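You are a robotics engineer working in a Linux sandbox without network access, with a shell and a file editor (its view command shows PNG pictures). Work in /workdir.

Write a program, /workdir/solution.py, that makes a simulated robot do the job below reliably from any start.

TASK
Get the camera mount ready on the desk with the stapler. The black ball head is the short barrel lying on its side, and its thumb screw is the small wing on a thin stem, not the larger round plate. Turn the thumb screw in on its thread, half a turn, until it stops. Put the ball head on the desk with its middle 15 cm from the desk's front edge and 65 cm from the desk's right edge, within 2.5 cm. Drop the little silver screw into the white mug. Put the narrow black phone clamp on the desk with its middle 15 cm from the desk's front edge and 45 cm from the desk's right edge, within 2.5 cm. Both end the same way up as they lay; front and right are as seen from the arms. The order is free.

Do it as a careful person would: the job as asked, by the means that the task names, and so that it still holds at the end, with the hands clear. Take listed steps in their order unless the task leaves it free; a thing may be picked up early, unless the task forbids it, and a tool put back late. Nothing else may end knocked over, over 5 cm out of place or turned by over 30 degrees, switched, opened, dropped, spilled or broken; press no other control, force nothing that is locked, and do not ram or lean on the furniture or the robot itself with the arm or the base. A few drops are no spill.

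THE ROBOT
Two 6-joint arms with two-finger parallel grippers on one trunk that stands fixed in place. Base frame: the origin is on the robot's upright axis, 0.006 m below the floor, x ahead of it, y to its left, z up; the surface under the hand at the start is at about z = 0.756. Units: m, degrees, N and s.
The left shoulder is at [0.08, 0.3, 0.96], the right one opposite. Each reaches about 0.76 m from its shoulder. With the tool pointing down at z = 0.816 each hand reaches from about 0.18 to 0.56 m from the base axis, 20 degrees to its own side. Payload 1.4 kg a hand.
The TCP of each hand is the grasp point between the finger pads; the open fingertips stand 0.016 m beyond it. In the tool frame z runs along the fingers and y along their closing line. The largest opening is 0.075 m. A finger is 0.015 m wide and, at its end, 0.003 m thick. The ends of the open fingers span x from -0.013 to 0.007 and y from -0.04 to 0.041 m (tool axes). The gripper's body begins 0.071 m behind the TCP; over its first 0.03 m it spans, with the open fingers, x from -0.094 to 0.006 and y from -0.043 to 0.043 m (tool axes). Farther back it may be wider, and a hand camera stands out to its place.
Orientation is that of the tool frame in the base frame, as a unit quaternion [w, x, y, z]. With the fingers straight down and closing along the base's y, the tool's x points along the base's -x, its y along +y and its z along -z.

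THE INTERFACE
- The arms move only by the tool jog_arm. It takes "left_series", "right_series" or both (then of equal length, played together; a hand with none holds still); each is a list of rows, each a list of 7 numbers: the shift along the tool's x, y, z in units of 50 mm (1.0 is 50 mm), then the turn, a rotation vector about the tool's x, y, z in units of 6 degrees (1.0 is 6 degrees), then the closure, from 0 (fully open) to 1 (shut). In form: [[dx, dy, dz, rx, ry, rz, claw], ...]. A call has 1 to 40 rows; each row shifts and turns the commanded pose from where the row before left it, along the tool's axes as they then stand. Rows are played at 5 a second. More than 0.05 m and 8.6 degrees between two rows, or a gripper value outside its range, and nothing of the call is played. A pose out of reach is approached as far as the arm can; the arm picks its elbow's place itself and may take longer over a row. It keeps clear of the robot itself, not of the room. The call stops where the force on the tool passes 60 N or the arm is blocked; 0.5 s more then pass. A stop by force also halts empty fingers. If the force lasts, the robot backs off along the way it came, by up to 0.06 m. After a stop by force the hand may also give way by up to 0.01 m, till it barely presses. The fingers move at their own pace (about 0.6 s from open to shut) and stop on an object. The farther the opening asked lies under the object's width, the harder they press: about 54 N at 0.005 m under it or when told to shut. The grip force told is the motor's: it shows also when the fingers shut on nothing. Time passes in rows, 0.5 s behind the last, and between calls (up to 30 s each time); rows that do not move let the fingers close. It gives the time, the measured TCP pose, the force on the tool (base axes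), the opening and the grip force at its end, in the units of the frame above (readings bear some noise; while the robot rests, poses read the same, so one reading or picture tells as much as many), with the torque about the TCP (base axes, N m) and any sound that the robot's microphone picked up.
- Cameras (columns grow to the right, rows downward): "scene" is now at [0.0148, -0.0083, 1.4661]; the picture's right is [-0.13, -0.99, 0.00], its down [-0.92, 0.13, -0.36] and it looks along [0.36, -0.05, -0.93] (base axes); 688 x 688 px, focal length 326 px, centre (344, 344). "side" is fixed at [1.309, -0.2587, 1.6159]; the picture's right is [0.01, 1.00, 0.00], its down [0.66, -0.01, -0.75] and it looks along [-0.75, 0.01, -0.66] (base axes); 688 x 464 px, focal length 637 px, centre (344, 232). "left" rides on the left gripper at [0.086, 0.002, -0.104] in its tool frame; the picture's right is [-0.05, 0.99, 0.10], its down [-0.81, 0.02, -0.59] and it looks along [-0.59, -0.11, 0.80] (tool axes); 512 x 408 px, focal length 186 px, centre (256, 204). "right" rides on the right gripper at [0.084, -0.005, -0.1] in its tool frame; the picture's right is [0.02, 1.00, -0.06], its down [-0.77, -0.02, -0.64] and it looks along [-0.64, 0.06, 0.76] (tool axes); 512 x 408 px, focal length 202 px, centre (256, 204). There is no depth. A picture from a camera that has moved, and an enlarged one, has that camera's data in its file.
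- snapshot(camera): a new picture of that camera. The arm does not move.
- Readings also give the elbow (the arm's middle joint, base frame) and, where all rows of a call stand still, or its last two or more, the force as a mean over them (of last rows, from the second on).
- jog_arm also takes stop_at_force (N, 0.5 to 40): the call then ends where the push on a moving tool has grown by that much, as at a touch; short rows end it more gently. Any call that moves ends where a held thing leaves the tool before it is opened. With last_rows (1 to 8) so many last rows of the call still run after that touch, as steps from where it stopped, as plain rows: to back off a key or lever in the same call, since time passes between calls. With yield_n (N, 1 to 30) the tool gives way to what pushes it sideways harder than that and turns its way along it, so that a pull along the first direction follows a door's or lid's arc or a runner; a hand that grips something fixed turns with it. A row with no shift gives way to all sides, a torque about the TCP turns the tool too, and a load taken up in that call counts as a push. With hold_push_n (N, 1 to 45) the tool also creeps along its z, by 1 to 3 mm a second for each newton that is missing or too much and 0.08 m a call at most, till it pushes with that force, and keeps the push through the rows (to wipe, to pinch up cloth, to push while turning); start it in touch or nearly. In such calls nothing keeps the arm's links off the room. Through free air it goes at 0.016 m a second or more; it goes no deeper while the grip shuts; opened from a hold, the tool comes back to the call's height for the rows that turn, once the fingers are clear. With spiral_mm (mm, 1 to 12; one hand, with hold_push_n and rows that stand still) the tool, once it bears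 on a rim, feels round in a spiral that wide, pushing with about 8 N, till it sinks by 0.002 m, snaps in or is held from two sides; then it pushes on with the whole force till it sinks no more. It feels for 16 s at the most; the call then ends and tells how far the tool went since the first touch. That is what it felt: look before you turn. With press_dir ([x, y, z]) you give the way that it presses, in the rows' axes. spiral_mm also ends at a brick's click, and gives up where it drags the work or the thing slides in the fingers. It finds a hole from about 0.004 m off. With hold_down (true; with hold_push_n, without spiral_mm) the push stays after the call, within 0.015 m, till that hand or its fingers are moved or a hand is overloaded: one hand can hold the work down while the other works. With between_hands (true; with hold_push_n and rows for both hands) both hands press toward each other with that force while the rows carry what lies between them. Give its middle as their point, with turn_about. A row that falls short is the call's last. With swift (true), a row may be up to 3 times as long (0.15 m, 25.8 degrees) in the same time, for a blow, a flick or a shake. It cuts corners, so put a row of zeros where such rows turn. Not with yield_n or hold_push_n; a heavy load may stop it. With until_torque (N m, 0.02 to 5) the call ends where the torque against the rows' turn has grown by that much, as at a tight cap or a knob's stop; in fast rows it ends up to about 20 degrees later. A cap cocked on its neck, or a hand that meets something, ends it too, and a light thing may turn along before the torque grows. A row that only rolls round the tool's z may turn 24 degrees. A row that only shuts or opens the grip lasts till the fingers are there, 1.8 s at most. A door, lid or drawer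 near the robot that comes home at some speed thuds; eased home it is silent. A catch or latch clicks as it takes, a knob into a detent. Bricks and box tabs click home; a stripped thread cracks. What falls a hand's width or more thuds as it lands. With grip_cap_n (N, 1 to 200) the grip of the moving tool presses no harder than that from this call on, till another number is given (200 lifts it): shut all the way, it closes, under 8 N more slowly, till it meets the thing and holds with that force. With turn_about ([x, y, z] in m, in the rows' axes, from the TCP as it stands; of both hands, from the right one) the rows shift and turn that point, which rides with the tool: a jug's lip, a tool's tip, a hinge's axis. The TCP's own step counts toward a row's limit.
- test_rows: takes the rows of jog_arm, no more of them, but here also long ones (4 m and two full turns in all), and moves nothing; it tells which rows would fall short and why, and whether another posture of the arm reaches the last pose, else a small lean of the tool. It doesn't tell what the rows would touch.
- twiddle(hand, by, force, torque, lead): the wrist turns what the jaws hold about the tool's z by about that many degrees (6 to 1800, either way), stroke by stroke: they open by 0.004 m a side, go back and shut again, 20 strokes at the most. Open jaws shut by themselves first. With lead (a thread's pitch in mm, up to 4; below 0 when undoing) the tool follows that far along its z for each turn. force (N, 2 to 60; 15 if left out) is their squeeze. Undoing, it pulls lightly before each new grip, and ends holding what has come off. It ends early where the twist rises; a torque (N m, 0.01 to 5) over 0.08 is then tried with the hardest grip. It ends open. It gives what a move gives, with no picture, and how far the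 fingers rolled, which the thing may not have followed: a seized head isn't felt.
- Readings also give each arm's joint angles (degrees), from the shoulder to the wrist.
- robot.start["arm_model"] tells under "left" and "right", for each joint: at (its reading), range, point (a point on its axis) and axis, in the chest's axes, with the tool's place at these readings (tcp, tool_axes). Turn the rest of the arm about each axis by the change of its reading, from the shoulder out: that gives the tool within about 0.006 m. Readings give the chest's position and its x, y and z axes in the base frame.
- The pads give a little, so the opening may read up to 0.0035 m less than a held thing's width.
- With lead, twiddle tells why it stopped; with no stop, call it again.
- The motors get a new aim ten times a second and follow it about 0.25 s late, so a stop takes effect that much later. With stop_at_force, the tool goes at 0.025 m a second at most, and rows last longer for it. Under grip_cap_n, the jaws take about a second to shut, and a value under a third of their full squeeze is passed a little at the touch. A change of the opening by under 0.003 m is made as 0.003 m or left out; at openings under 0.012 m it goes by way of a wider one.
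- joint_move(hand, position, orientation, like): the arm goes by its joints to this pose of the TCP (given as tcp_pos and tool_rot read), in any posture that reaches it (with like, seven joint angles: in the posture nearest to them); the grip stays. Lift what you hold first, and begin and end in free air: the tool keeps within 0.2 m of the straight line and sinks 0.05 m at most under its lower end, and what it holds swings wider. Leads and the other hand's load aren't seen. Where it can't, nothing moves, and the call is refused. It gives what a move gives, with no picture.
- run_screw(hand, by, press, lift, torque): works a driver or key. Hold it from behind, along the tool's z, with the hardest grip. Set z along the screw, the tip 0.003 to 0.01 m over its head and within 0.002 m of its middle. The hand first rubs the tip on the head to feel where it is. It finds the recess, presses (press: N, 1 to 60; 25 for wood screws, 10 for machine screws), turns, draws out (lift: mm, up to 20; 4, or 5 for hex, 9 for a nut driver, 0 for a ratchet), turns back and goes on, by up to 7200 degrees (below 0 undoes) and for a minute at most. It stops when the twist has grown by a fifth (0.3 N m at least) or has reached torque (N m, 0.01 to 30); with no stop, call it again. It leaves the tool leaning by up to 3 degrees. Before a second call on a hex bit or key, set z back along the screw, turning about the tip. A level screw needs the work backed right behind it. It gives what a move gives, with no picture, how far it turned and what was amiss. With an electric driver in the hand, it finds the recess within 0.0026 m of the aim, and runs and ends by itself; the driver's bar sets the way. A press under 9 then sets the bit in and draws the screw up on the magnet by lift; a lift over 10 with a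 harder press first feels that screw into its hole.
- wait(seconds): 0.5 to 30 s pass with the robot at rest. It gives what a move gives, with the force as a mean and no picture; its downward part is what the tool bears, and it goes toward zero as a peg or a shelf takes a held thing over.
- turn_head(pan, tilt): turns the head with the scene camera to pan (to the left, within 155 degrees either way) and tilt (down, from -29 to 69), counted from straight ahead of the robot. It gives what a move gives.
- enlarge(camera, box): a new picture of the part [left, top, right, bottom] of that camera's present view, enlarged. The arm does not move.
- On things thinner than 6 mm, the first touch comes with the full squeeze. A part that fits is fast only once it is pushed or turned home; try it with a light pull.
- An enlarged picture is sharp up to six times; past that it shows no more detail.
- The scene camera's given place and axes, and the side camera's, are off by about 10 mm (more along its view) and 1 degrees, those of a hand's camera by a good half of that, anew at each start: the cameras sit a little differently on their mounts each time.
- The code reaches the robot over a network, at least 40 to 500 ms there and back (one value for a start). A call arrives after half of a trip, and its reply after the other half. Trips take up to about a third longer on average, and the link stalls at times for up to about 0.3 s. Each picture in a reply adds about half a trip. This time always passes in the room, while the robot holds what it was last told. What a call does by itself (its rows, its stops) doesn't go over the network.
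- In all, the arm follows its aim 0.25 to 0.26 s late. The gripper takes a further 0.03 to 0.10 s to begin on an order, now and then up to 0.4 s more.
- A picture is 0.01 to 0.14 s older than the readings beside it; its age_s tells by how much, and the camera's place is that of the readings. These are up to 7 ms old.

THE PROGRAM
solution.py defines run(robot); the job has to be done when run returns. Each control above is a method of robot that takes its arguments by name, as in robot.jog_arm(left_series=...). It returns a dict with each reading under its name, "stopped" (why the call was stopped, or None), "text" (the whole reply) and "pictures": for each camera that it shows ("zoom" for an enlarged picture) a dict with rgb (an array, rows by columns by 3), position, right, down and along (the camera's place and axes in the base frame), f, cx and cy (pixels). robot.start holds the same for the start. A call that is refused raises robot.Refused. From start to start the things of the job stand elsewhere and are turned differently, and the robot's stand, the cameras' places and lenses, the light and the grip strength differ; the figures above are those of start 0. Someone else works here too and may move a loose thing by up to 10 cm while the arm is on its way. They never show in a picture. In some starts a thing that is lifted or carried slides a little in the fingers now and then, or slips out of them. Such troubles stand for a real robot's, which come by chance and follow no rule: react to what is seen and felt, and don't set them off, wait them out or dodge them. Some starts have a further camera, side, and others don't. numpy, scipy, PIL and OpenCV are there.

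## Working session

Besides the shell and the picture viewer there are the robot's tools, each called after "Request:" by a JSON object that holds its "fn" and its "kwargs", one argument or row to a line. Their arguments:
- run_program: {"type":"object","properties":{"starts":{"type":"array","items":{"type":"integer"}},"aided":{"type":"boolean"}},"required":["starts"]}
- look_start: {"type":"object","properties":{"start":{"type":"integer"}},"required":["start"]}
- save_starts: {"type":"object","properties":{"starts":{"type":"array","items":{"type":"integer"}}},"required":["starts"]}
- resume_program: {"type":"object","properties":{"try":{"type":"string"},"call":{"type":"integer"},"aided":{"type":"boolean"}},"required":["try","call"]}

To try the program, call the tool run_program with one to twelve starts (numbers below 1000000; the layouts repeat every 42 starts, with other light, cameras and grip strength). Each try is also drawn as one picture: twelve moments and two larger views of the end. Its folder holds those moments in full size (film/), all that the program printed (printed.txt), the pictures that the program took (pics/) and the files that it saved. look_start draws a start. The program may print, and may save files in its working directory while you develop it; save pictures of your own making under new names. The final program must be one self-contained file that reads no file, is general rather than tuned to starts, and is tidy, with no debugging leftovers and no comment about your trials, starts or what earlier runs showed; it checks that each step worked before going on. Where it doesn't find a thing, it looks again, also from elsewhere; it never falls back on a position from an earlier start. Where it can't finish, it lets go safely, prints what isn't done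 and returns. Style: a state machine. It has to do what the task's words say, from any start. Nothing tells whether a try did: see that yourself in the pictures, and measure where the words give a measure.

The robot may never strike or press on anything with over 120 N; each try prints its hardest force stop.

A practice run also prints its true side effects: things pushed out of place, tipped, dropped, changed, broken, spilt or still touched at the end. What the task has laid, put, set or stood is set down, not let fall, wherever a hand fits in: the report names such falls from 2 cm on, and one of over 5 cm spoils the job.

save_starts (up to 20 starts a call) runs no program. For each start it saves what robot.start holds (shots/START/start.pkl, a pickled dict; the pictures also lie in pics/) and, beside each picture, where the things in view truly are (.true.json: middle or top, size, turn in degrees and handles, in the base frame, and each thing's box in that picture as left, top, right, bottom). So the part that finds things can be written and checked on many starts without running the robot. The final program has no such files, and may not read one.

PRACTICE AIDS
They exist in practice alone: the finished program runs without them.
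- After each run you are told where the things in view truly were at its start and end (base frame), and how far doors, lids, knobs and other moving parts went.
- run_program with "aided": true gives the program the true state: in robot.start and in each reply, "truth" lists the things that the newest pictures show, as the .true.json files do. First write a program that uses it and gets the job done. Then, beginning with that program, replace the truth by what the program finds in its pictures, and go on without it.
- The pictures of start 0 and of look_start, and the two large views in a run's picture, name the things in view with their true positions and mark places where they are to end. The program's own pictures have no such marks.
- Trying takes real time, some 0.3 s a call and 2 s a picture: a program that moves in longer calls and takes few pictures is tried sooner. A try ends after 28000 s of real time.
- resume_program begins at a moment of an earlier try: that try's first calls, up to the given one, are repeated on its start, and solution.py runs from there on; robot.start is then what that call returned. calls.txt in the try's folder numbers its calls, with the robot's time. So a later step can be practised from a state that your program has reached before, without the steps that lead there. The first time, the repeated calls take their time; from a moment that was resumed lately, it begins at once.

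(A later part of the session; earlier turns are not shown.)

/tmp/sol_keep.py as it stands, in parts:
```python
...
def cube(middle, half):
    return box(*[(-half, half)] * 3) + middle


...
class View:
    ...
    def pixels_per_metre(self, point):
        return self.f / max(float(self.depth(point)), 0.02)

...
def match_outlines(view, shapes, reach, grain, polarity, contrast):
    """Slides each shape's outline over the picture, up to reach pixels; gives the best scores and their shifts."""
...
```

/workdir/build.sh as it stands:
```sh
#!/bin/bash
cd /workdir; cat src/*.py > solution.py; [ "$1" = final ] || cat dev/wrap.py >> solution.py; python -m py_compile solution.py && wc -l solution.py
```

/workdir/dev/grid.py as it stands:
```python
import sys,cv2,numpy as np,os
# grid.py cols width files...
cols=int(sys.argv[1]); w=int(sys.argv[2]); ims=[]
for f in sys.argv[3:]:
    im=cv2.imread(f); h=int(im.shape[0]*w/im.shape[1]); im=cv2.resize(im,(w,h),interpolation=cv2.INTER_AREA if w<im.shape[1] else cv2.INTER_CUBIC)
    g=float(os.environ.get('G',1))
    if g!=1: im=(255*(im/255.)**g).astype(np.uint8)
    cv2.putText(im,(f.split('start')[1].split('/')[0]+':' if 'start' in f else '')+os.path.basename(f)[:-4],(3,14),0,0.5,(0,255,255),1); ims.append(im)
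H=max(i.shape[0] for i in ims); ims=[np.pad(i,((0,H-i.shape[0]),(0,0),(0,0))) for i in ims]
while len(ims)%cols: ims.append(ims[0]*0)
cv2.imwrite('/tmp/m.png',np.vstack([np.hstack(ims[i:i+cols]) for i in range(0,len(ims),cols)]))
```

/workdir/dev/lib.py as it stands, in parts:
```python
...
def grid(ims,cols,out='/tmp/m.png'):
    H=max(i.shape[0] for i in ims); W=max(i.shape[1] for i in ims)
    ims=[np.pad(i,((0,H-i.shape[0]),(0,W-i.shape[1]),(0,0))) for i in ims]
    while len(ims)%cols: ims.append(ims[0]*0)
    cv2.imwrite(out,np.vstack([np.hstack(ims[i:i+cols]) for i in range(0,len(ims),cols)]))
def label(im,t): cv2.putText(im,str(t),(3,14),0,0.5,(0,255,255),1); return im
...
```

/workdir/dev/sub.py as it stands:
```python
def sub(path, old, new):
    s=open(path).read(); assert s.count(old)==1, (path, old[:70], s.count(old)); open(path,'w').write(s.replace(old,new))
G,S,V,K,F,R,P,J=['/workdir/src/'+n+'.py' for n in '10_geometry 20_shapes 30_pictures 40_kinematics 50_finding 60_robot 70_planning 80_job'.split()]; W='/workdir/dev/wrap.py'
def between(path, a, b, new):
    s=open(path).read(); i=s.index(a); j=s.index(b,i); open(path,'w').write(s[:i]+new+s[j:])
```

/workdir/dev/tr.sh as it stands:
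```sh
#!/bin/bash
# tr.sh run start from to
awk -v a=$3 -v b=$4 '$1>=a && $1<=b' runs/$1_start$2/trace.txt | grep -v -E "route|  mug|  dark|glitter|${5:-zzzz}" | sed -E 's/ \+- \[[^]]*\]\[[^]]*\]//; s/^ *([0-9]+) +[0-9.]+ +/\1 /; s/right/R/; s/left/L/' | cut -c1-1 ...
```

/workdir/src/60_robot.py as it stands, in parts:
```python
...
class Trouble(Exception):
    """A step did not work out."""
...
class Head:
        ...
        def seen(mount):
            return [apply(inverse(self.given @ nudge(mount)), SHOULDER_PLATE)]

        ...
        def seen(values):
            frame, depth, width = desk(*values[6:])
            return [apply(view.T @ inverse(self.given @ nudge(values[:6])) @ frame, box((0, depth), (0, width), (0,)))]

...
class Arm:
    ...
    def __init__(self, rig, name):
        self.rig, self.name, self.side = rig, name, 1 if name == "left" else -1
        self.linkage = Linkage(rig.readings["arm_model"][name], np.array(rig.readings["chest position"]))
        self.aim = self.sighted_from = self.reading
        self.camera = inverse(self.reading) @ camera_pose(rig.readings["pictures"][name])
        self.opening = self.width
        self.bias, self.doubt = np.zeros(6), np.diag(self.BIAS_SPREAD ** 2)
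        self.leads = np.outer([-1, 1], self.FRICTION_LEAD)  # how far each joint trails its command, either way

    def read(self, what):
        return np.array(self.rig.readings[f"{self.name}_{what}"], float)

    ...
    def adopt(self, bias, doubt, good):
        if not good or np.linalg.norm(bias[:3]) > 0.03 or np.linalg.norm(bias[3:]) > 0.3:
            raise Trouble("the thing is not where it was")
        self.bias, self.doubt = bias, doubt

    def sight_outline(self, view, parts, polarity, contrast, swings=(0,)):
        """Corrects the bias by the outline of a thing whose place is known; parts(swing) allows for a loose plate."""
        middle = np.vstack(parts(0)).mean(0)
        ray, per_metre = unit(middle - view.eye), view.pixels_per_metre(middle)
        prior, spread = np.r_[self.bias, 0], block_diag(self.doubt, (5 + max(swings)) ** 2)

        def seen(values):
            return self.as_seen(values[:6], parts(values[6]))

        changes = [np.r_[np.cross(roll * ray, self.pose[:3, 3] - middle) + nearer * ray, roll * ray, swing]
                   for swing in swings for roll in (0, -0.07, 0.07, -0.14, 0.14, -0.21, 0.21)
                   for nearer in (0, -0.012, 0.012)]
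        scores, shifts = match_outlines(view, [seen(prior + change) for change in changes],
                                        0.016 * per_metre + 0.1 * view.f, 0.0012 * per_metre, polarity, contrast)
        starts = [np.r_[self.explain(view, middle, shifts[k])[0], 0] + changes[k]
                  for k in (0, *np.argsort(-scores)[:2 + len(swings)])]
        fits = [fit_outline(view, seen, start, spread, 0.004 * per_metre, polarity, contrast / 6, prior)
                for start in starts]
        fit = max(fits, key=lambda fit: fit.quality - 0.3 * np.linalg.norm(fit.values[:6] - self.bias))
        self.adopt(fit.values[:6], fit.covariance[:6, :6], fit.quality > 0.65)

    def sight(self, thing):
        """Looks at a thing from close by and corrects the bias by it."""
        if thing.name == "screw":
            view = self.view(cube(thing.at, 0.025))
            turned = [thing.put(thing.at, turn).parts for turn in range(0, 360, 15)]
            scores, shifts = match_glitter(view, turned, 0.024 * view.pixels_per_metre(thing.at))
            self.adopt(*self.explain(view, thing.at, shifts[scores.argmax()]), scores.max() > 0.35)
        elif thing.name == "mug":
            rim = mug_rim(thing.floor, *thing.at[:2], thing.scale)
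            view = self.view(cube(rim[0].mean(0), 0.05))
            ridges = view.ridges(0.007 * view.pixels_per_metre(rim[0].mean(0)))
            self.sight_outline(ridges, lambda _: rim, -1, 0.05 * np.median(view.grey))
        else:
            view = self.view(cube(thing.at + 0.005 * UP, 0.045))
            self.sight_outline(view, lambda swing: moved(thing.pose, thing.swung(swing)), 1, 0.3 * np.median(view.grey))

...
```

Request:
{"fn": "run_program", "kwargs": {
  "starts": [126,127,128,129,130,131,132,133,134,135,136]
}}

```text
start 126: the program ran to its end; ended at 387 s after 228 calls; force stops 0; side effects: none; picture: runs/020_start126/film.png
truly, at the start (base frame, m): camera ball head middle [0.367, 0.11, 0.773], turned -73.0 degrees; ball head thumb screw middle [0.361, 0.138, 0.773], turned to 0.0 degrees (shut 0.0, open 180.0); front right desk top [0.449, -0.069, 0.756], turned -90.0 degrees; furniture screw middle [0.351, -0.174, 0.762], turned 146.0 degrees; mug middle [0.467, -0.337, 0.801], turned -85.0 degrees; phone clamp middle [0.59, -0.169, 0.769], turned 137.0 degrees; ball head camera plate middle [0.395, 0.098, 0.773], turned to -0.0 degrees (shut 0.0, open 120.0); clamp jaw middle [0.564, -0.197, 0.767], slid to -0.0 (shut 0.0, open 0.032); stapler arm middle [0.638, 0.214, 0.798], turned to 0.0 degrees (shut 0.0, open 7.0); staple magazine middle [0.637, 0.217, 0.777], turned to -0.0 degrees (shut 0.0, open 6.0); stapler middle [0.637, 0.215, 0.769], turned -76.0 degrees; phone stand cradle middle [0.706, 0.101, 0.793], turned to 0.0 degrees (shut 0.0, open 50.0); phone stand middle [0.702, 0.099, 0.766], turned -87.0 degrees
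truly, at the end (base frame, m): camera ball head middle [0.308, -0.021, 0.773], turned -45.0 degrees; ball head thumb screw middle [0.29, 0.001, 0.773], turned to 180.0 degrees (shut 0.0, open 180.0); front right desk top [0.449, -0.069, 0.756], turned -90.0 degrees; mug middle [0.468, -0.337, 0.801], turned -85.0 degrees; phone clamp middle [0.304, -0.217, 0.769], turned -150.0 degrees
truly, parts that move: ball head thumb screw turns from 0 (shut) to 180 (open) degrees: 0 at the start, 0 to 180 on the way, 180 at the end; ball head camera plate turns from 0 (shut) to 120 (open) degrees: -0 at the start, -0 to 3.4 on the way, 2.6 at the end; clamp jaw slides from 0 (shut) to 32 (open) mm: -0 at the start, -0 to -0 on the way, -0 at the end; stapler arm turns from 0 (shut) to 7 (open) degrees: 0 at the start, 0 to 0 on the way, 0 at the end; staple magazine turns from 0 (shut) to 6 (open) degrees: -0 at the start, -0 to -0 on the way, -0 at the end; phone stand cradle turns from 0 (shut) to 50 (open) degrees: 0 at the start, 0 to 0 on the way, 0 at the end
Trouble in take_ball_head: stopped in row 3 (right hand): the held thing left the tool.

start 127: the program ran to its end; ended at 529 s after 243 calls; force stops 0; side effects: none; picture: runs/020_start127/film.png
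truly, at the start (base frame, m): camera ball head middle [0.607, 0.064, 0.765], turned -101.0 degrees; front right desk top [0.469, -0.132, 0.748], turned -93.0 degrees; mug middle [0.585, -0.299, 0.795], turned -100.0 degrees; phone clamp middle [0.892, -0.299, 0.761], turned -99.0 degrees
truly, at the end (base frame, m): camera ball head middle [0.338, -0.078, 0.765], turned -45.0 degrees; front right desk top [0.469, -0.132, 0.748], turned -93.0 degrees; mug middle [0.585, -0.299, 0.795], turned -100.0 degrees; phone clamp middle [0.892, -0.299, 0.761], turned -99.0 degrees
truly, parts that move: ball head thumb screw turns from 0 (shut) to 180 (open) degrees: 0 at the start, 0 to 180 on the way, 180 at the end; ball head camera plate turns from 0 (shut) to 120 (open) degrees: -0 at the start, -0 to 23.3 on the way, 15.5 at the end; clamp jaw slides from 0 (shut) to 32 (open) mm: -0 at the start, -0 to -0 on the way, -0 at the end; stapler arm turns from 0 (shut) to 7 (open) degrees: 0 at the start, 0 to 0 on the way, 0 at the end; staple magazine turns from 0 (shut) to 6 (open) degrees: -0 at the start, -0 to -0 on the way, -0 at the end; phone stand cradle turns from 0 (shut) to 50 (open) degrees: 0 at the start, 0 to 0 on the way, 0 at the end
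Trouble in look_around: the clamp cannot be found within reach.
Trouble in look_around: the clamp cannot be found within reach.
Not done: the phone clamp is not in its place.

start 128: the program ran to its end; ended at 353 s after 219 calls; force stops 0; side effects: none; picture: runs/020_start128/film.png
truly, at the start (base frame, m): camera ball head middle [0.458, 0.128, 0.763], turned -89.0 degrees; front right desk top [0.454, -0.085, 0.746], turned -89.0 degrees; mug middle [0.547, -0.023, 0.79], turned -67.0 degrees; phone clamp middle [0.693, -0.259, 0.759], turned -108.0 degrees; ball head camera plate middle [0.482, 0.109, 0.763], turned to 0.0 degrees (shut 0.0, open 120.0); stapler arm middle [0.633, 0.202, 0.788], turned to 0.0 degrees (shut 0.0, open 7.0); staple magazine middle [0.634, 0.206, 0.767], turned to -0.0 degrees (shut 0.0, open 6.0); stapler middle [0.633, 0.204, 0.759], turned -100.0 degrees
truly, at the end (base frame, m): camera ball head middle [0.31, -0.037, 0.763], turned -30.0 degrees; front right desk top [0.454, -0.085, 0.746], turned -89.0 degrees; mug middle [0.547, -0.023, 0.79], turned -67.0 degrees; phone clamp middle [0.306, -0.245, 0.759], turned -33.0 degrees
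truly, parts that move: ball head camera plate turns from 0 (shut) to 120 (open) degrees: 0 at the start, 0 to 0.4 on the way, 0.4 at the end; stapler arm turns from 0 (shut) to 7 (open) degrees: 0 at the start, 0 to 0 on the way, 0 at the end; staple magazine turns from 0 (shut) to 6 (open) degrees: -0 at the start, -0 to -0 on the way, -0 at the end; ball head thumb screw turns from 0 (shut) to 180 (open) degrees: 0 at the start, 0 to 180 on the way, 180 at the end; phone stand cradle turns from 0 (shut) to 50 (open) degrees: 0 at the start, 0 to 0 on the way, 0 at the end; clamp jaw slides from 0 (shut) to 32 (open) mm: -0 at the start, -0 to -0 on the way, -0 at the end

start 129: the program ran to its end; ended at 361 s after 196 calls; force stops 0; side effects: none; picture: runs/020_start129/film.png
truly, at the start (base frame, m): camera ball head middle [0.488, 0.03, 0.769], turned -96.0 degrees; front right desk top [0.448, -0.11, 0.752], turned -87.0 degrees; furniture screw middle [0.24, -0.104, 0.757], turned -87.0 degrees; mug middle [0.409, -0.16, 0.796], turned 91.0 degrees; phone clamp middle [0.547, -0.232, 0.765], turned 28.0 degrees; stapler arm middle [0.516, 0.189, 0.794], turned to 0.0 degrees (shut 0.0, open 7.0); staple magazine middle [0.514, 0.191, 0.773], turned to -0.0 degrees (shut 0.0, open 6.0); stapler middle [0.515, 0.19, 0.765], turned -60.0 degrees; clamp jaw middle [0.529, -0.199, 0.762], slid to -0.0 (shut 0.0, open 0.032); ball head camera plate middle [0.51, 0.008, 0.769], turned to -0.0 degrees (shut 0.0, open 120.0); phone stand cradle middle [0.624, 0.114, 0.788], turned to 0.0 degrees (shut 0.0, open 50.0)
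truly, at the end (base frame, m): camera ball head middle [0.312, -0.071, 0.769], turned -31.0 degrees; front right desk top [0.448, -0.11, 0.752], turned -87.0 degrees; furniture screw middle [0.421, -0.192, 0.763], turned 148.0 degrees; mug middle [0.409, -0.16, 0.796], turned 91.0 degrees; phone clamp middle [0.326, -0.274, 0.765], turned 60.0 degrees
truly, parts that move: stapler arm turns from 0 (shut) to 7 (open) degrees: 0 at the start, 0 to 0 on the way, 0 at the end; staple magazine turns from 0 (shut) to 6 (open) degrees: -0 at the start, -0 to -0 on the way, -0 at the end; clamp jaw slides from 0 (shut) to 32 (open) mm: -0 at the start, -0 to -0 on the way, -0 at the end; ball head camera plate turns from 0 (shut) to 120 (open) degrees: -0 at the start, -0 to 0.5 on the way, 0.5 at the end; phone stand cradle turns from 0 (shut) to 50 (open) degrees: 0 at the start, 0 to 0 on the way, 0 at the end; ball head thumb screw turns from 0 (shut) to 180 (open) degrees: 0 at the start, 0 to 180 on the way, 180 at the end
Trouble in take_to_goal: the thing is not where it was.

start 130: the program ran to its end; ended at 584 s after 284 calls; force stops 0; side effects: none; picture: runs/020_start130/film.png
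truly, at the start (base frame, m): camera ball head middle [0.263, 0.034, 0.763], turned -73.0 degrees; ball head thumb screw middle [0.257, 0.061, 0.763], turned to 0.0 degrees (shut 0.0, open 180.0); front right desk top [0.45, -0.082, 0.746], turned -85.0 degrees; furniture screw middle [0.254, -0.046, 0.752], turned 28.0 degrees; mug middle [0.536, -0.066, 0.794], turned 86.0 degrees; phone clamp middle [0.693, -0.199, 0.759], turned -34.0 degrees; ball head camera plate middle [0.292, 0.022, 0.763], turned to -0.0 degrees (shut 0.0, open 120.0); stapler arm middle [0.562, 0.242, 0.788], turned to 0.0 degrees (shut 0.0, open 7.0); staple magazine middle [0.562, 0.246, 0.767], turned to -0.0 degrees (shut 0.0, open 6.0); stapler middle [0.562, 0.244, 0.759], turned -88.0 degrees
truly, at the end (base frame, m): camera ball head middle [0.355, 0.105, 0.763], turned -18.0 degrees; ball head thumb screw middle [0.329, 0.116, 0.763], turned to 0.0 degrees (shut 0.0, open 180.0); front right desk top [0.45, -0.082, 0.746], turned -85.0 degrees; mug middle [0.536, -0.066, 0.794], turned 86.0 degrees; phone clamp middle [0.313, -0.246, 0.759], turned -75.0 degrees
truly, parts that move: ball head thumb screw turns from 0 (shut) to 180 (open) degrees: 0 at the start, 0 to 0 on the way, 0 at the end; ball head camera plate turns from 0 (shut) to 120 (open) degrees: -0 at the start, -0 to 0.1 on the way, 0 at the end; stapler arm turns from 0 (shut) to 7 (open) degrees: 0 at the start, 0 to 0 on the way, 0 at the end; staple magazine turns from 0 (shut) to 6 (open) degrees: -0 at the start, -0 to -0 on the way, -0 at the end; phone stand cradle turns from 0 (shut) to 50 (open) degrees: 0 at the start, 0 to 0 on the way, 0 at the end; clamp jaw slides from 0 (shut) to 32 (open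) mm: -0 at the start, -0 to -0 on the way, -0 at the end
Trouble in take_ball_head: the thing is not where it was.
Trouble in take_ball_head: the thing is not where it was.
Trouble in take_ball_head: the thing is not where it was.
Trouble in take_ball_head: the thing is not where it was.
Trouble in take_ball_head: the thing is not where it was.
Trouble in take_to_goal: the thing is not where it was.
Trouble in take_to_goal: the thing is not where it was.
Trouble in take_to_goal: the thing is not where it was.
Trouble in take_to_goal: the thing is not where it was.
Trouble in take_to_goal: the thing is not where it was.
Trouble in take_to_goal: the thing is not where it was.
Not done: the thumb screw is not turned in to its stop.
Not done: the ball head is not in its place.

start 131: the program ran to its end; ended at 592 s after 331 calls; force stops 0; side effects: none; picture: runs/020_start131/film.png
truly, at the start (base frame, m): camera ball head middle [0.603, 0.043, 0.772], turned -92.0 degrees; ball head thumb screw middle [0.606, 0.071, 0.772], turned to 0.0 degrees (shut 0.0, open 180.0); front right desk top [0.498, -0.096, 0.755], turned -86.0 degrees; mug middle [0.771, -0.278, 0.803], turned -164.0 degrees; phone clamp middle [0.954, -0.204, 0.768], turned -87.0 degrees; ball head camera plate middle [0.626, 0.022, 0.772], turned to -0.0 degrees (shut 0.0, open 120.0)
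truly, at the end (base frame, m): camera ball head middle [0.357, -0.061, 0.772], turned -46.0 degrees; ball head thumb screw middle [0.339, -0.039, 0.772], turned to 180.0 degrees (shut 0.0, open 180.0); front right desk top [0.498, -0.096, 0.755], turned -86.0 degrees; mug middle [0.768, -0.277, 0.803], turned -161.0 degrees; phone clamp middle [0.954, -0.204, 0.768], turned -87.0 degrees
truly, parts that move: ball head thumb screw turns from 0 (shut) to 180 (open) degrees: 0 at the start, 0 to 180 on the way, 180 at the end; ball head camera plate turns from 0 (shut) to 120 (open) degrees: -0 at the start, -0 to 19.1 on the way, 10.8 at the end; clamp jaw slides from 0 (shut) to 32 (open) mm: -0 at the start, -0 to -0 on the way, -0 at the end; phone stand cradle turns from 0 (shut) to 50 (open) degrees: 0 at the start, 0 to 0 on the way, 0 at the end; stapler arm turns from 0 (shut) to 7 (open) degrees: 0 at the start, 0 to 0 on the way, 0 at the end
Trouble in take_ball_head: the ball head does not sit well in the fingers.
Trouble in present: stopped in row 10 (right hand): the held thing left the tool.
Trouble in look_around: the clamp cannot be found within reach.
Trouble in look_around: the clamp cannot be found within reach.
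Not done: the phone clamp is not in its place.

start 132: the program ran to its end; ended at 325 s after 196 calls; force stops 0; side effects: none; picture: runs/020_start132/film.png
truly, at the start (base frame, m): camera ball head middle [0.506, -0.034, 0.772], turned -79.0 degrees; ball head thumb screw middle [0.504, -0.006, 0.772], turned to 0.0 degrees (shut 0.0, open 180.0); front right desk top [0.489, -0.155, 0.754], turned -96.0 degrees; furniture screw middle [0.277, -0.253, 0.761], turned -178.0 degrees; mug middle [0.639, -0.336, 0.802], turned 71.0 degrees; phone clamp middle [0.624, -0.469, 0.767], turned 26.0 degrees; clamp jaw middle [0.608, -0.435, 0.765], slid to -0.0 (shut 0.0, open 0.032); ball head camera plate middle [0.533, -0.049, 0.772], turned to -0.0 degrees (shut 0.0, open 120.0); stapler arm middle [0.659, 0.005, 0.797], turned to 0.0 degrees (shut 0.0, open 7.0); stapler middle [0.659, 0.006, 0.767], turned -65.0 degrees
truly, at the end (base frame, m): camera ball head middle [0.357, -0.088, 0.772], turned -61.0 degrees; ball head thumb screw middle [0.345, -0.062, 0.772], turned to 180.0 degrees (shut 0.0, open 180.0); front right desk top [0.489, -0.155, 0.754], turned -96.0 degrees; mug middle [0.638, -0.336, 0.802], turned 70.0 degrees; phone clamp middle [0.335, -0.294, 0.767], turned 45.0 degrees
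truly, parts that move: ball head thumb screw turns from 0 (shut) to 180 (open) degrees: 0 at the start, 0 to 180 on the way, 180 at the end; clamp jaw slides from 0 (shut) to 32 (open) mm: -0 at the start, -0 to -0 on the way, -0 at the end; ball head camera plate turns from 0 (shut) to 120 (open) degrees: -0 at the start, -0 to 7 on the way, 6.2 at the end; stapler arm turns from 0 (shut) to 7 (open) degrees: 0 at the start, 0 to 0 on the way, 0 at the end; phone stand cradle turns from 0 (shut) to 50 (open) degrees: 0 at the start, 0 to 0 on the way, 0 at the end; staple magazine turns from 0 (shut) to 6 (open) degrees: -0 at the start, -0 to -0 on the way, -0 at the end

start 133: the program ran to its end; ended at 336 s after 206 calls; force stops 0; side effects: none; picture: runs/020_start133/film.png
truly, at the start (base frame, m): camera ball head middle [0.334, 0.115, 0.768], turned -104.0 degrees; ball head thumb screw middle [0.343, 0.142, 0.768], turned to 0.0 degrees (shut 0.0, open 180.0); front right desk top [0.511, -0.036, 0.751], turned -97.0 degrees; mug middle [0.443, -0.098, 0.797], turned 7.0 degrees; phone clamp middle [0.627, -0.114, 0.764], turned 15.0 degrees; ball head camera plate middle [0.352, 0.09, 0.768], turned to 0.0 degrees (shut 0.0, open 120.0); stapler arm middle [0.643, 0.174, 0.793], turned to 0.0 degrees (shut 0.0, open 7.0); staple magazine middle [0.643, 0.177, 0.772], turned to -0.0 degrees (shut 0.0, open 6.0); stapler middle [0.643, 0.175, 0.764], turned -98.0 degrees; clamp jaw middle [0.617, -0.077, 0.761], slid to -0.0 (shut 0.0, open 0.032); phone stand cradle middle [0.714, 0.14, 0.788], turned to 0.0 degrees (shut 0.0, open 50.0); phone stand middle [0.71, 0.138, 0.761], turned -92.0 degrees
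truly, at the end (base frame, m): camera ball head middle [0.377, 0.026, 0.768], turned -60.0 degrees; ball head thumb screw middle [0.365, 0.052, 0.768], turned to 180.0 degrees (shut 0.0, open 180.0); front right desk top [0.511, -0.036, 0.751], turned -97.0 degrees; mug middle [0.443, -0.098, 0.797], turned 7.0 degrees; phone clamp middle [0.359, -0.184, 0.764], turned 30.0 degrees
truly, parts that move: ball head thumb screw turns from 0 (shut) to 180 (open) degrees: 0 at the start, 0 to 180 on the way, 180 at the end; ball head camera plate turns from 0 (shut) to 120 (open) degrees: 0 at the start, 0 to 0.9 on the way, 0.9 at the end; stapler arm turns from 0 (shut) to 7 (open) degrees: 0 at the start, 0 to 0 on the way, 0 at the end; staple magazine turns from 0 (shut) to 6 (open) degrees: -0 at the start, -0 to -0 on the way, -0 at the end; clamp jaw slides from 0 (shut) to 32 (open) mm: -0 at the start, -0 to -0 on the way, -0 at the end; phone stand cradle turns from 0 (shut) to 50 (open) degrees: 0 at the start, 0 to 0 on the way, 0 at the end

start 134: the program ran to its end; ended at 496 s after 249 calls; force stops 0; side effects: none; picture: runs/020_start134/film.png
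truly, at the start (base frame, m): camera ball head middle [0.64, 0.004, 0.775], turned -78.0 degrees; ball head thumb screw middle [0.637, 0.032, 0.775], turned to 0.0 degrees (shut 0.0, open 180.0); front right desk top [0.437, -0.168, 0.758], turned -95.0 degrees; furniture screw middle [0.375, -0.215, 0.764], turned -111.0 degrees; mug middle [0.586, -0.281, 0.808], turned 34.0 degrees; phone clamp middle [0.849, -0.336, 0.771], turned -99.0 degrees; ball head camera plate middle [0.667, -0.011, 0.775], turned to -0.0 degrees (shut 0.0, open 120.0)
truly, at the end (base frame, m): camera ball head middle [0.298, -0.11, 0.775], turned -31.0 degrees; ball head thumb screw middle [0.276, -0.094, 0.775], turned to 180.0 degrees (shut 0.0, open 180.0); front right desk top [0.437, -0.168, 0.758], turned -95.0 degrees; mug middle [0.586, -0.281, 0.808], turned 34.0 degrees; phone clamp middle [0.849, -0.336, 0.771], turned -99.0 degrees
truly, parts that move: ball head thumb screw turns from 0 (shut) to 180 (open) degrees: 0 at the start, 0 to 180 on the way, 180 at the end; ball head camera plate turns from 0 (shut) to 120 (open) degrees: -0 at the start, -0 to 6.3 on the way, 5.5 at the end; clamp jaw slides from 0 (shut) to 32 (open) mm: -0 at the start, -0 to -0 on the way, -0 at the end; stapler arm turns from 0 (shut) to 7 (open) degrees: 0 at the start, 0 to 0 on the way, 0 at the end; phone stand cradle turns from 0 (shut) to 50 (open) degrees: 0 at the start, 0 to 0 on the way, 0 at the end
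Trouble in look_around: the clamp cannot be found within reach.
Trouble in look_around: the clamp cannot be found within reach.
Not done: the phone clamp is not in its place.

start 135: the program ran to its end; ended at 489 s after 252 calls; force stops 0; side effects: none; picture: runs/020_start135/film.png
truly, at the start (base frame, m): camera ball head middle [0.595, -0.025, 0.758], turned -93.0 degrees; ball head thumb screw middle [0.598, 0.003, 0.758], turned to 0.0 degrees (shut 0.0, open 180.0); front right desk top [0.484, -0.113, 0.74], turned -90.0 degrees; mug middle [0.646, -0.222, 0.789], turned 72.0 degrees; phone clamp middle [0.918, -0.255, 0.753], turned -86.0 degrees
truly, at the end (base frame, m): camera ball head middle [0.348, -0.058, 0.758], turned -45.0 degrees; ball head thumb screw middle [0.329, -0.036, 0.758], turned to 180.0 degrees (shut 0.0, open 180.0); front right desk top [0.484, -0.113, 0.74], turned -90.0 degrees; mug middle [0.646, -0.222, 0.789], turned 72.0 degrees; phone clamp middle [0.918, -0.255, 0.753], turned -86.0 degrees
truly, parts that move: ball head thumb screw turns from 0 (shut) to 180 (open) degrees: 0 at the start, 0 to 180 on the way, 180 at the end; ball head camera plate turns from 0 (shut) to 120 (open) degrees: -0 at the start, -0 to 4.1 on the way, 3.4 at the end; clamp jaw slides from 0 (shut) to 32 (open) mm: -0 at the start, -0 to -0 on the way, -0 at the end; stapler arm turns from 0 (shut) to 7 (open) degrees: 0 at the start, 0 to 0 on the way, 0 at the end; phone stand cradle turns from 0 (shut) to 50 (open) degrees: 0 at the start, 0 to 0 on the way, 0 at the end
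Trouble in look_around: the clamp cannot be found within reach.
Trouble in look_around: the clamp cannot be found within reach.
Not done: the phone clamp is not in its place.

start 136: the program ran to its end; ended at 675 s after 392 calls; force stops 0; side effects: none; picture: runs/020_start136/film.png
truly, at the start (base frame, m): camera ball head middle [0.676, -0.005, 0.762], turned -98.0 degrees; front right desk top [0.523, -0.113, 0.745], turned -94.0 degrees; mug middle [0.752, -0.289, 0.792], turned 171.0 degrees; phone clamp middle [0.944, -0.289, 0.758], turned -95.0 degrees
truly, at the end (base frame, m): camera ball head middle [0.386, -0.055, 0.763], turned -61.0 degrees; front right desk top [0.523, -0.113, 0.745], turned -94.0 degrees; mug middle [0.744, -0.288, 0.792], turned 172.0 degrees; phone clamp middle [0.944, -0.289, 0.758], turned -95.0 degrees
truly, parts that move: ball head thumb screw turns from 0 (shut) to 180 (open) degrees: 0 at the start, 0 to 180 on the way, 180 at the end; ball head camera plate turns from 0 (shut) to 120 (open) degrees: -0 at the start, -0 to 13.5 on the way, 11.3 at the end; clamp jaw slides from 0 (shut) to 32 (open) mm: -0 at the start, -0 to -0 on the way, -0 at the end; phone stand cradle turns from 0 (shut) to 50 (open) degrees: 0 at the start, 0 to 0 on the way, 0 at the end; stapler arm turns from 0 (shut) to 7 (open) degrees: 0 at the start, 0 to 0 on the way, 0 at the end; staple magazine turns from 0 (shut) to 6 (open) degrees: -0 at the start, -0 to -0 on the way, -0 at the end
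Trouble in take_screw: the fingers did not close on the screw.
Trouble in take_screw: the fingers did not close on the screw.
Trouble in take_ball_head: the ball head does not sit well in the fingers.
Trouble in present: stopped in row 9 (right hand): the held thing left the tool.
Trouble in look_around: the clamp cannot be found within reach.
Trouble in look_around: the clamp cannot be found within reach.
Not done: the phone clamp is not in its place.
```

```bash
cd /workdir && ls runs/020_start130/pics/*.png | xargs -n1 basename | tr '\n' ' ' | sed 's/.png//g' | cut -c1-1500; echo; grep -n -E "enlarge" runs/020_start130/calls.txt | grep -v scene | cut -c1-110 | head -30
```

```text
000_left 000_right 000_scene 000_side 006_scene 007_scene 008_scene 009_zoom 010_zoom 011_zoom 012_zoom 029_zoom 031_zoom 049_zoom 051_zoom 054_scene 055_scene 056_zoom 057_zoom 058_zoom 059_zoom 063_zoom 069_zoom 086_zoom 097_scene 098_zoom 099_zoom 100_zoom 101_zoom 102_zoom 103_zoom 104_zoom 105_zoom 109_zoom 111_zoom 120_zoom 123_zoom 141_scene 142_zoom 143_zoom 144_zoom 148_zoom 151_zoom 155_scene 156_zoom 157_zoom 158_zoom 162_zoom 164_scene 165_zoom 166_zoom 167_zoom 170_zoom 172_zoom 185_zoom 187_zoom 200_scene 201_zoom 202_zoom 203_zoom 205_zoom 207_zoom 216_zoom 218_zoom 229_scene 230_zoom 231_zoom 232_zoom 235_zoom 239_scene 240_zoom 241_zoom 242_zoom 245_zoom 249_scene 250_zoom 251_zoom 252_zoom 255_zoom 259_scene 260_zoom 261_zoom 262_zoom 265_zoom 268_zoom 272_scene 273_zoom 274_zoom 275_zoom 278_zoom 282_scene 283_zoom 284_zoom 285_zoom 288_zoom 292_scene 293_zoom 294_zoom 295_zoom 298_zoom 301_scene 302_zoom 303_zoom 304_zoom 307_zoom 310_scene 311_zoom 312_zoom 313_zoom 316_zoom 319_scene 320_zoom 321_zoom 322_zoom 

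7:7 15.2 s enlarge
8:8 17.8 s enlarge
9:9 18.9 s enlarge
10:10 19.2 s enlarge
23:23 40.1 s enlarge
25:25 41.8 s enlarge
39:39 68.3 s enlarge
41:41 70.0 s enlarge
45:45 77.8 s enlarge
46:46 80.6 s enlarge
47:47 81.7 s enlarge
48:48 82.1 s enlarge
50:50 90.7 s enlarge
55:55 95.9 s enlarge
69:69 117.6 s enlarge
79:79 136.0 s enlarge
80:80 138.3 s enlarge
81:81 139.4 s enlarge
82:82 139.8 s enlarge
83:83 140.1 s enlarge
84:84 140.3 s enlarge
85:85 140.7 s enlarge
86:86 140.9 s enlarge
89:89 154.5 s enlarge
91:91 156.4 s enlarge
99:99 166.8 s enlarge
101:101 171.0 s enlarge
118:118 195.5 s enlarge
119:119 198.1 s enlarge
120:120 199.3 s enlarge
```

```bash
cd /workdir && cat > /tmp/t.py <<'EOF'
exec(open('/workdir/dev/lib.py').read())
ims=[]
for n in (143,148,151,157,162,235,245,278):
    im=cv2.imread(f'runs/020_start130/pics/{n}_zoom.png'); im=cv2.resize(im,(380,int(380*im.shape[0]/im.shape[1])))[:303] if im.shape[1]==512 else cv2.resize(im,(380,380))[38:341]
    ims.append(label(im.copy(),n))
grid(ims,4,'/tmp/n.png')
EOF
python /tmp/t.py
```

```text
(no output)
```

View /tmp/n.png

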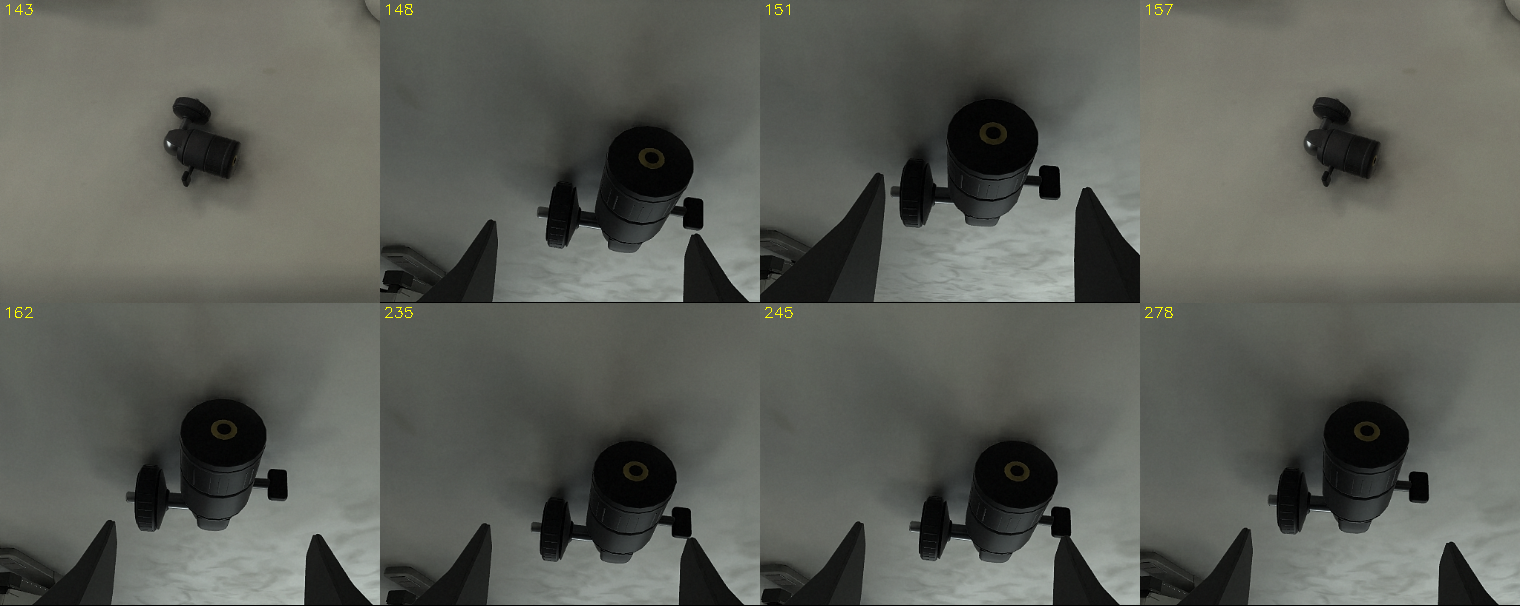

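```bash
cd /workdir && ./build.sh
```

```text
1921 solution.py
```

Request:
{"fn": "run_program", "kwargs": {
  "starts": [130,136],
  "aided": true
}}

```text
start 130: the program ran to its end; ended at 586 s after 284 calls; force stops 0; side effects: none; picture: runs/021_start130/film.png
truly, at the start (base frame, m): camera ball head middle [0.263, 0.034, 0.763], turned -73.0 degrees; ball head thumb screw middle [0.257, 0.061, 0.763], turned to 0.0 degrees (shut 0.0, open 180.0); front right desk top [0.45, -0.082, 0.746], turned -85.0 degrees; furniture screw middle [0.254, -0.046, 0.752], turned 28.0 degrees; mug middle [0.536, -0.066, 0.794], turned 86.0 degrees; phone clamp middle [0.693, -0.199, 0.759], turned -34.0 degrees; ball head camera plate middle [0.292, 0.022, 0.763], turned to -0.0 degrees (shut 0.0, open 120.0); stapler arm middle [0.562, 0.242, 0.788], turned to 0.0 degrees (shut 0.0, open 7.0); staple magazine middle [0.562, 0.246, 0.767], turned to -0.0 degrees (shut 0.0, open 6.0); stapler middle [0.562, 0.244, 0.759], turned -88.0 degrees
truly, at the end (base frame, m): camera ball head middle [0.359, 0.103, 0.763], turned -16.0 degrees; ball head thumb screw middle [0.332, 0.113, 0.763], turned to 0.0 degrees (shut 0.0, open 180.0); front right desk top [0.45, -0.082, 0.746], turned -85.0 degrees; mug middle [0.536, -0.066, 0.794], turned 86.0 degrees; phone clamp middle [0.311, -0.244, 0.759], turned -75.0 degrees
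truly, parts that move: ball head thumb screw turns from 0 (shut) to 180 (open) degrees: 0 at the start, 0 to 0 on the way, 0 at the end; ball head camera plate turns from 0 (shut) to 120 (open) degrees: -0 at the start, -0 to -0 on the way, 0 at the end; stapler arm turns from 0 (shut) to 7 (open) degrees: 0 at the start, 0 to 0 on the way, 0 at the end; staple magazine turns from 0 (shut) to 6 (open) degrees: -0 at the start, -0 to -0 on the way, -0 at the end; phone stand cradle turns from 0 (shut) to 50 (open) degrees: 0 at the start, 0 to 0 on the way, 0 at the end; clamp jaw slides from 0 (shut) to 32 (open) mm: -0 at the start, -0 to -0 on the way, -0 at the end
Trouble in take_ball_head: the thing is not where it was.
Trouble in take_ball_head: the thing is not where it was.
Trouble in take_ball_head: the thing is not where it was.
Trouble in take_ball_head: the thing is not where it was.
Trouble in take_ball_head: the thing is not where it was.
Trouble in take_to_goal: the thing is not where it was.
Trouble in take_to_goal: the thing is not where it was.
Trouble in take_to_goal: the thing is not where it was.
Trouble in take_to_goal: the thing is not where it was.
Trouble in take_to_goal: the thing is not where it was.
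Trouble in take_to_goal: the thing is not where it was.
Not done: the thumb screw is not turned in to its stop.
Not done: the ball head is not in its place.

start 136: the program ran to its end; ended at 770 s after 458 calls; force stops 0; side effects: none; picture: runs/021_start136/film.png
truly, at the start (base frame, m): camera ball head middle [0.676, -0.005, 0.762], turned -98.0 degrees; front right desk top [0.523, -0.113, 0.745], turned -94.0 degrees; mug middle [0.752, -0.289, 0.792], turned 171.0 degrees; phone clamp middle [0.944, -0.289, 0.758], turned -95.0 degrees
truly, at the end (base frame, m): camera ball head middle [0.389, -0.054, 0.763], turned -60.0 degrees; ball head thumb screw middle [0.377, -0.029, 0.763], turned to 180.0 degrees (shut 0.0, open 180.0); front right desk top [0.523, -0.113, 0.745], turned -94.0 degrees; furniture screw middle [0.662, -0.224, 0.749], turned -86.0 degrees; mug middle [0.752, -0.289, 0.792], turned 171.0 degrees; phone clamp middle [0.944, -0.289, 0.758], turned -95.0 degrees
truly, parts that move: ball head thumb screw turns from 0 (shut) to 180 (open) degrees: 0 at the start, 0 to 180 on the way, 180 at the end; ball head camera plate turns from 0 (shut) to 120 (open) degrees: -0 at the start, -0 to 11.2 on the way, 9.3 at the end; clamp jaw slides from 0 (shut) to 32 (open) mm: -0 at the start, -0 to -0 on the way, -0 at the end; phone stand cradle turns from 0 (shut) to 50 (open) degrees: 0 at the start, 0 to 0 on the way, 0 at the end; stapler arm turns from 0 (shut) to 7 (open) degrees: 0 at the start, 0 to 0 on the way, 0 at the end; staple magazine turns from 0 (shut) to 6 (open) degrees: -0 at the start, -0 to -0 on the way, -0 at the end
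Trouble in take_screw: the fingers did not close on the screw.
Trouble in take_screw: the fingers did not close on the screw.
Trouble in take_screw: the fingers did not close on the screw.
Trouble in take_ball_head: the ball head does not sit well in the fingers.
Trouble in look_around: the clamp cannot be found within reach.
Trouble in take_screw: the fingers did not close on the screw.
Trouble in take_screw: the fingers did not close on the screw.
Trouble in take_screw: the fingers did not close on the screw.
Trouble in look_around: the clamp cannot be found within reach.
Not done: the little screw is not in the mug.
Not done: the phone clamp is not in its place.
```

```bash
cd /workdir && grep -E "sight|dark ball|mount|touch|desk|take |~ camera" runs/021_start130/trace.txt | sed -E 's/ \+- \[[^]]*\]\[[^]]*\]//; s/^ *([0-9]+) +[0-9.]+ +/\1 /' | cut -c1-100 | head -48
```

```text
5 desk ('[211 -703 748]', 4.6, '[610 1198]')
8 dark ball head [263 33 765] turn 17 s0.997 bend 1 q0.69
20 touch left n9 [403.6 158.9 761.7]
25 mount [2.7 -4.2 1.4][0.2 -0.4 -0.3] q1.00
36 touch right n9 [363.3 -199.5 761.1]
41 mount [-2.0 -6.1 -8.4][0.0 -0.3 -0.4] q1.00
43 desk ('[209 -706 745]', 4.5, '[612 1204]')
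46 dark ball head [264 34 763] turn 17 s1.000 bend 1 q0.69
48 take screw right margin 28 cost 0.5 [-1 2 12] [-90 3 0]
50 sight right [-2.8 -14.3 5.3][-2.6 0.5 0.0]  True
54 touch right n2 [252.6 -44.3 774.7]
54 sight right [0.2 -18.5 -7.6][-3.3 -0.0 0.0]  True
55 sight right [6.9 -22.1 -7.4][-1.3 3.8 -0.1]  True
69 sight right [-2.2 -13.3 -8.4][-1.8 6.9 0.1] q0.88 sw0 True
81 dark ball head [264 34 763] turn 17 s1.000 bend 1 q0.69
87 take ball head left margin 27 cost 14.5 [-19 -4 10] [-172 -21 -21]
90 sight left [2.3 -8.6 -5.2][0.3 -2.9 0.2] q0.84 sw1 True
92 sight left [0.8 -8.9 -5.5][0.5 -3.1 0.0] q0.78 sw2 True
99 ~ camera ball head [0.26, 0.04, 0.776] -74.0 1
100 ~ camera ball head [0.263, 0.035, 0.787] -74.0 0
102 ~ camera ball head [0.359, 0.105, 0.792] -16.0 1
104 ~ camera ball head [0.359, 0.103, 0.774] -15.0 1
105 ~ camera ball head [0.359, 0.103, 0.769] -15.0 1
106 ~ camera ball head [0.36, 0.103, 0.765] -15.0 1
111 touch left n7 [358.0 79.9 770.1]
118 dark ball head [360 103 763] turn 75 s0.992 bend -0 q0.70
119 take ball head right margin 28 cost 1.0 [-26 0 6] [0 -27 0]
122 sight right [12.0 -19.5 -19.4][-3.1 2.6 2.4] q0.90 sw0 True
125 sight right [14.1 -21.0 -19.0][-3.1 2.6 2.2] q0.90 sw0 True
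130 dark ball head [360 103 763] turn 75 s0.992 bend -0 q0.69
131 take ball head right margin 28 cost 1.0 [-26 0 6] [0 -27 0]
134 sight right [12.0 -20.5 -20.0][-3.3 2.7 2.5] q0.91 sw0 True
138 dark ball head [359 103 763] turn 75 s0.993 bend -0 q0.71
139 take clamp right margin 28 cost 6.3 [-34 1 20] [-10 -40 0]
141 sight right [-2.4 -4.2 -14.0][0.0 4.3 1.5] q0.92 sw0 True
143 sight right [-4.7 -4.7 -17.3][-0.1 4.3 1.5] q0.99 sw0 True
165 touch right n8 [310.6 -277.5 753.4]
172 dark ball head [360 103 763] turn 75 s0.992 bend -0 q0.69
173 take clamp right margin 60 cost 0.0 [25 0 21] [0 -17 0]
175 sight right [1.0 -8.1 -8.6][-0.6 3.9 1.7] q0.98 sw0 True
177 sight right [1.8 -9.5 -7.8][-0.7 4.2 1.8] q0.97 sw0 True
194 touch right n5 [346.3 -239.7 766.7]
200 dark ball head [360 103 763] turn 75 s0.993 bend -0 q0.70
201 take ball head right margin 28 cost 1.0 [-26 0 6] [0 -27 0]
204 sight right [12.5 -20.1 -18.6][-2.9 2.7 2.4] q0.91 sw0 True
209 dark ball head [360 103 763] turn 75 s0.992 bend -0 q0.70
210 take ball head right margin 28 cost 1.0 [-26 0 6] [0 -27 0]
213 sight right [13.8 -20.8 -18.8][-2.9 2.6 2.1] q0.89 sw1 True
```

```bash
cd /workdir && cat > /tmp/e.py <<'EOF'
exec(open('/workdir/dev/sub.py').read())
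sub(R,'''        self.leads = np.outer([-1, 1], self.FRICTION_LEAD)  # how far''','''        self.leeway = 0.0  # how much farther off than usual things are looked for; it grows with each miss
        self.leads = np.outer([-1, 1], self.FRICTION_LEAD)  # how far''')
sub(R,'''        if not good or np.linalg.norm(bias[:3]) > 0.03 or np.linalg.norm(bias[3:]) > 0.3:
            raise Trouble("the thing is not where it was")
''','''        if not good or np.linalg.norm((bias - self.bias)[:3]) > 0.03 + self.leeway or np.linalg.norm(bias[3:]) > 0.3:
            self.leeway = min(self.leeway + 0.007, 0.021)
            raise Trouble(f"the {self.name} camera does not show the thing where it was")
''')
sub(R,'''        scores, shifts = match_outlines(view, [seen(prior + change) for change in changes],
                                        0.016 * per_metre + 0.1 * view.f, 0.0012 * per_metre, polarity, contrast)
''','''        reach = (0.016 + self.leeway) * per_metre + 0.1 * view.f
        scores, shifts = match_outlines(view, [seen(prior + change) for change in changes], reach, 0.0012 * per_metre,
                                        polarity, contrast)
''')
sub(R,'''            view = self.view(cube(thing.at, 0.025))
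''','''            reach = 0.024 + self.leeway
            view = self.view(cube(thing.at, reach))
''')
sub(R,'0.024 * view.pixels_per_metre(thing.at))','reach * view.pixels_per_metre(thing.at))')
EOF
python /tmp/e.py; dev/tr.sh 021 136 44 100 "dark|things" | head -40
```

```text
48 == look_around cpu 8 real 63 
48 == take_screw cpu 8 real 63 
48 take screw R margin 29 cost 3.2 [-4 -5 12] [60 -27 -0]
50 sight R [-3.5 -2.0 -4.0][-0.4 0.7 0.0]  True
54 settle R n4 [-0.9 0.7 -0.8][-0.1 0.1 0.2] lead [1 -2 -4] F [-11 -1 1]
58 settle R n4 [-0.5 -0.6 0.4][-0.1 0.1 -0.0] lead [3 -3 1] F [1 0 0]
66 touch R n8 [617.1 -214.6 764.6]
66 sight R [-3.3 -1.8 -4.4][-0.4 0.7 0.0]  True
67 sight R [-1.3 0.3 -4.2][-1.2 1.5 -0.1]  True
72 settle R n5 [0.5 -0.1 0.7][0.1 -0.1 0.1] lead [2 -2 8] F [8 2 -1]
73 ~ furniture screw [0.63, -0.206, 0.751] -35.0 41
73 grip R 0 -> 0.0 30.9
74 grip R 0 -> 0.0 30.9
75 grip R 34 -> 34.0 0.1
76 TROUBLE take the fingers did not close on the screw
76 == recover cpu 9 real 88 
77 == choose cpu 10 real 93 ['mug']
82 == look_around cpu 12 real 99 
82 == take_screw cpu 12 real 99 
82 take screw R margin 29 cost 2.5 [-1 -6 12] [90 -27 0]
84 sight R [-1.4 -1.2 -5.1][-2.4 1.7 -0.3]  True
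90 settle R n6 [0.1 0.8 0.1][0.0 -0.0 -0.2] lead [4 -1 9] F [5 0 -2]
91 settle R n1 [0.4 -1.3 -1.4][-0.2 0.1 -0.0] lead [-1 -1 -6] F [-2 1 1]
97 touch R n6 [623.9 -210.0 764.3]
97 sight R [-1.3 -1.1 -5.3][-2.4 1.7 -0.3]  True
98 sight R [0.3 0.6 -5.0][-3.0 2.1 -0.3]  True
100 settle R n2 [0.5 0.2 0.7][0.2 -0.3 0.2] lead [-0 -2 5] F [9 1 -1]
```

```bash
cd /workdir && grep -n "leeway" src/60_robot.py | cut -c1-140; grep -E "take screw|~ furniture|grip right 0 " runs/021_start136/trace.txt | sed -E 's/^ *([0-9]+) +[0-9.]+ +/\1 /' | cut -c1-90 | head -30; echo; echo "screw grasps in earlier runs:"; grep -h "take screw" runs/01[4-9]_start*/trace.txt | sed -E 's/.*\] \[/[/' | sort | uniq -c | sort -rn | head -12; python dev/grid.py 3 500 runs/021_start136/fits/050_screw.jpg runs/021_start136/fits/067_screw.jpg runs/021_start136/fits/098_screw.jpg && echo drawn
```

```text
91:        self.leeway = 0.0  # how much farther off than usual things are looked for; it grows with each miss
260:        if not good or np.linalg.norm((bias - self.bias)[:3]) > 0.03 + self.leeway or np.linalg.norm(bias[3:]) > 0.3:
261:            self.leeway = min(self.leeway + 0.007, 0.021)
277:        reach = (0.016 + self.leeway) * per_metre + 0.1 * view.f
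290:            reach = 0.024 + self.leeway
48 take screw right margin 29 cost 3.2 [-4 -5 12] [60 -27 -0]
73 ~ furniture screw [0.63, -0.206, 0.751] -35.0 41
73 grip right 0 -> 0.0 30.9
74 grip right 0 -> 0.0 30.9
82 take screw right margin 29 cost 2.5 [-1 -6 12] [90 -27 0]
101 ~ furniture screw [0.635, -0.206, 0.751] -30.0 40
101 grip right 0 -> 0.0 15.6
102 grip right 0 -> 0.0 15.2
110 take screw right margin 28 cost 2.5 [-1 -6 12] [90 -27 0]
132 ~ furniture screw [0.64, -0.21, 0.752] -42.0 52
132 grip right 0 -> 2.5 23.1
133 grip right 0 -> 2.5 23.4
134 ~ furniture screw [0.639, -0.211, 0.751] -44.0 41
152 grip right 0 -> 36.0 9.1
153 grip right 0 -> 34.5 56.0
204 grip right 0 -> 37.0 6.8
205 grip right 0 -> 35.0 45.9
319 take screw right margin 27 cost 2.5 [-1 -6 12] [90 -27 0]
350 ~ furniture screw [0.645, -0.212, 0.752] -65.0 46
350 grip right 0 -> 2.7 8.3
351 grip right 0 -> 2.7 7.5
352 ~ furniture screw [0.646, -0.213, 0.751] -64.0 41
359 take screw right margin 25 cost 2.8 [1 -6 12] [105 -27 -0]
381 ~ furniture screw [0.655, -0.216, 0.752] -58.0 56
381 grip right 0 -> 2.5 7.6
382 grip right 0 -> 2.7 8.7
383 ~ furniture screw [0.654, -0.217, 0.751] -61.0 34
390 take screw right margin 26 cost 3.7 [-4 -5 12] [60 -32 0]
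410 ~ furniture screw [0.662, -0.224, 0.749] -86.0 98
410 grip right 0 -> 0.0 0.1

screw grasps in earlier runs:
     24 [90 -2 0]
     19 [-90 -2 0]
      2 [75 -2 0]
      2 [-105 -7 0]
      1 [90 8 0]
      1 [90 3 0]
      1 [60 3 0]
      1 [165 23 0]
      1 [-90 8 0]
      1 [-90 13 0]
drawn
```

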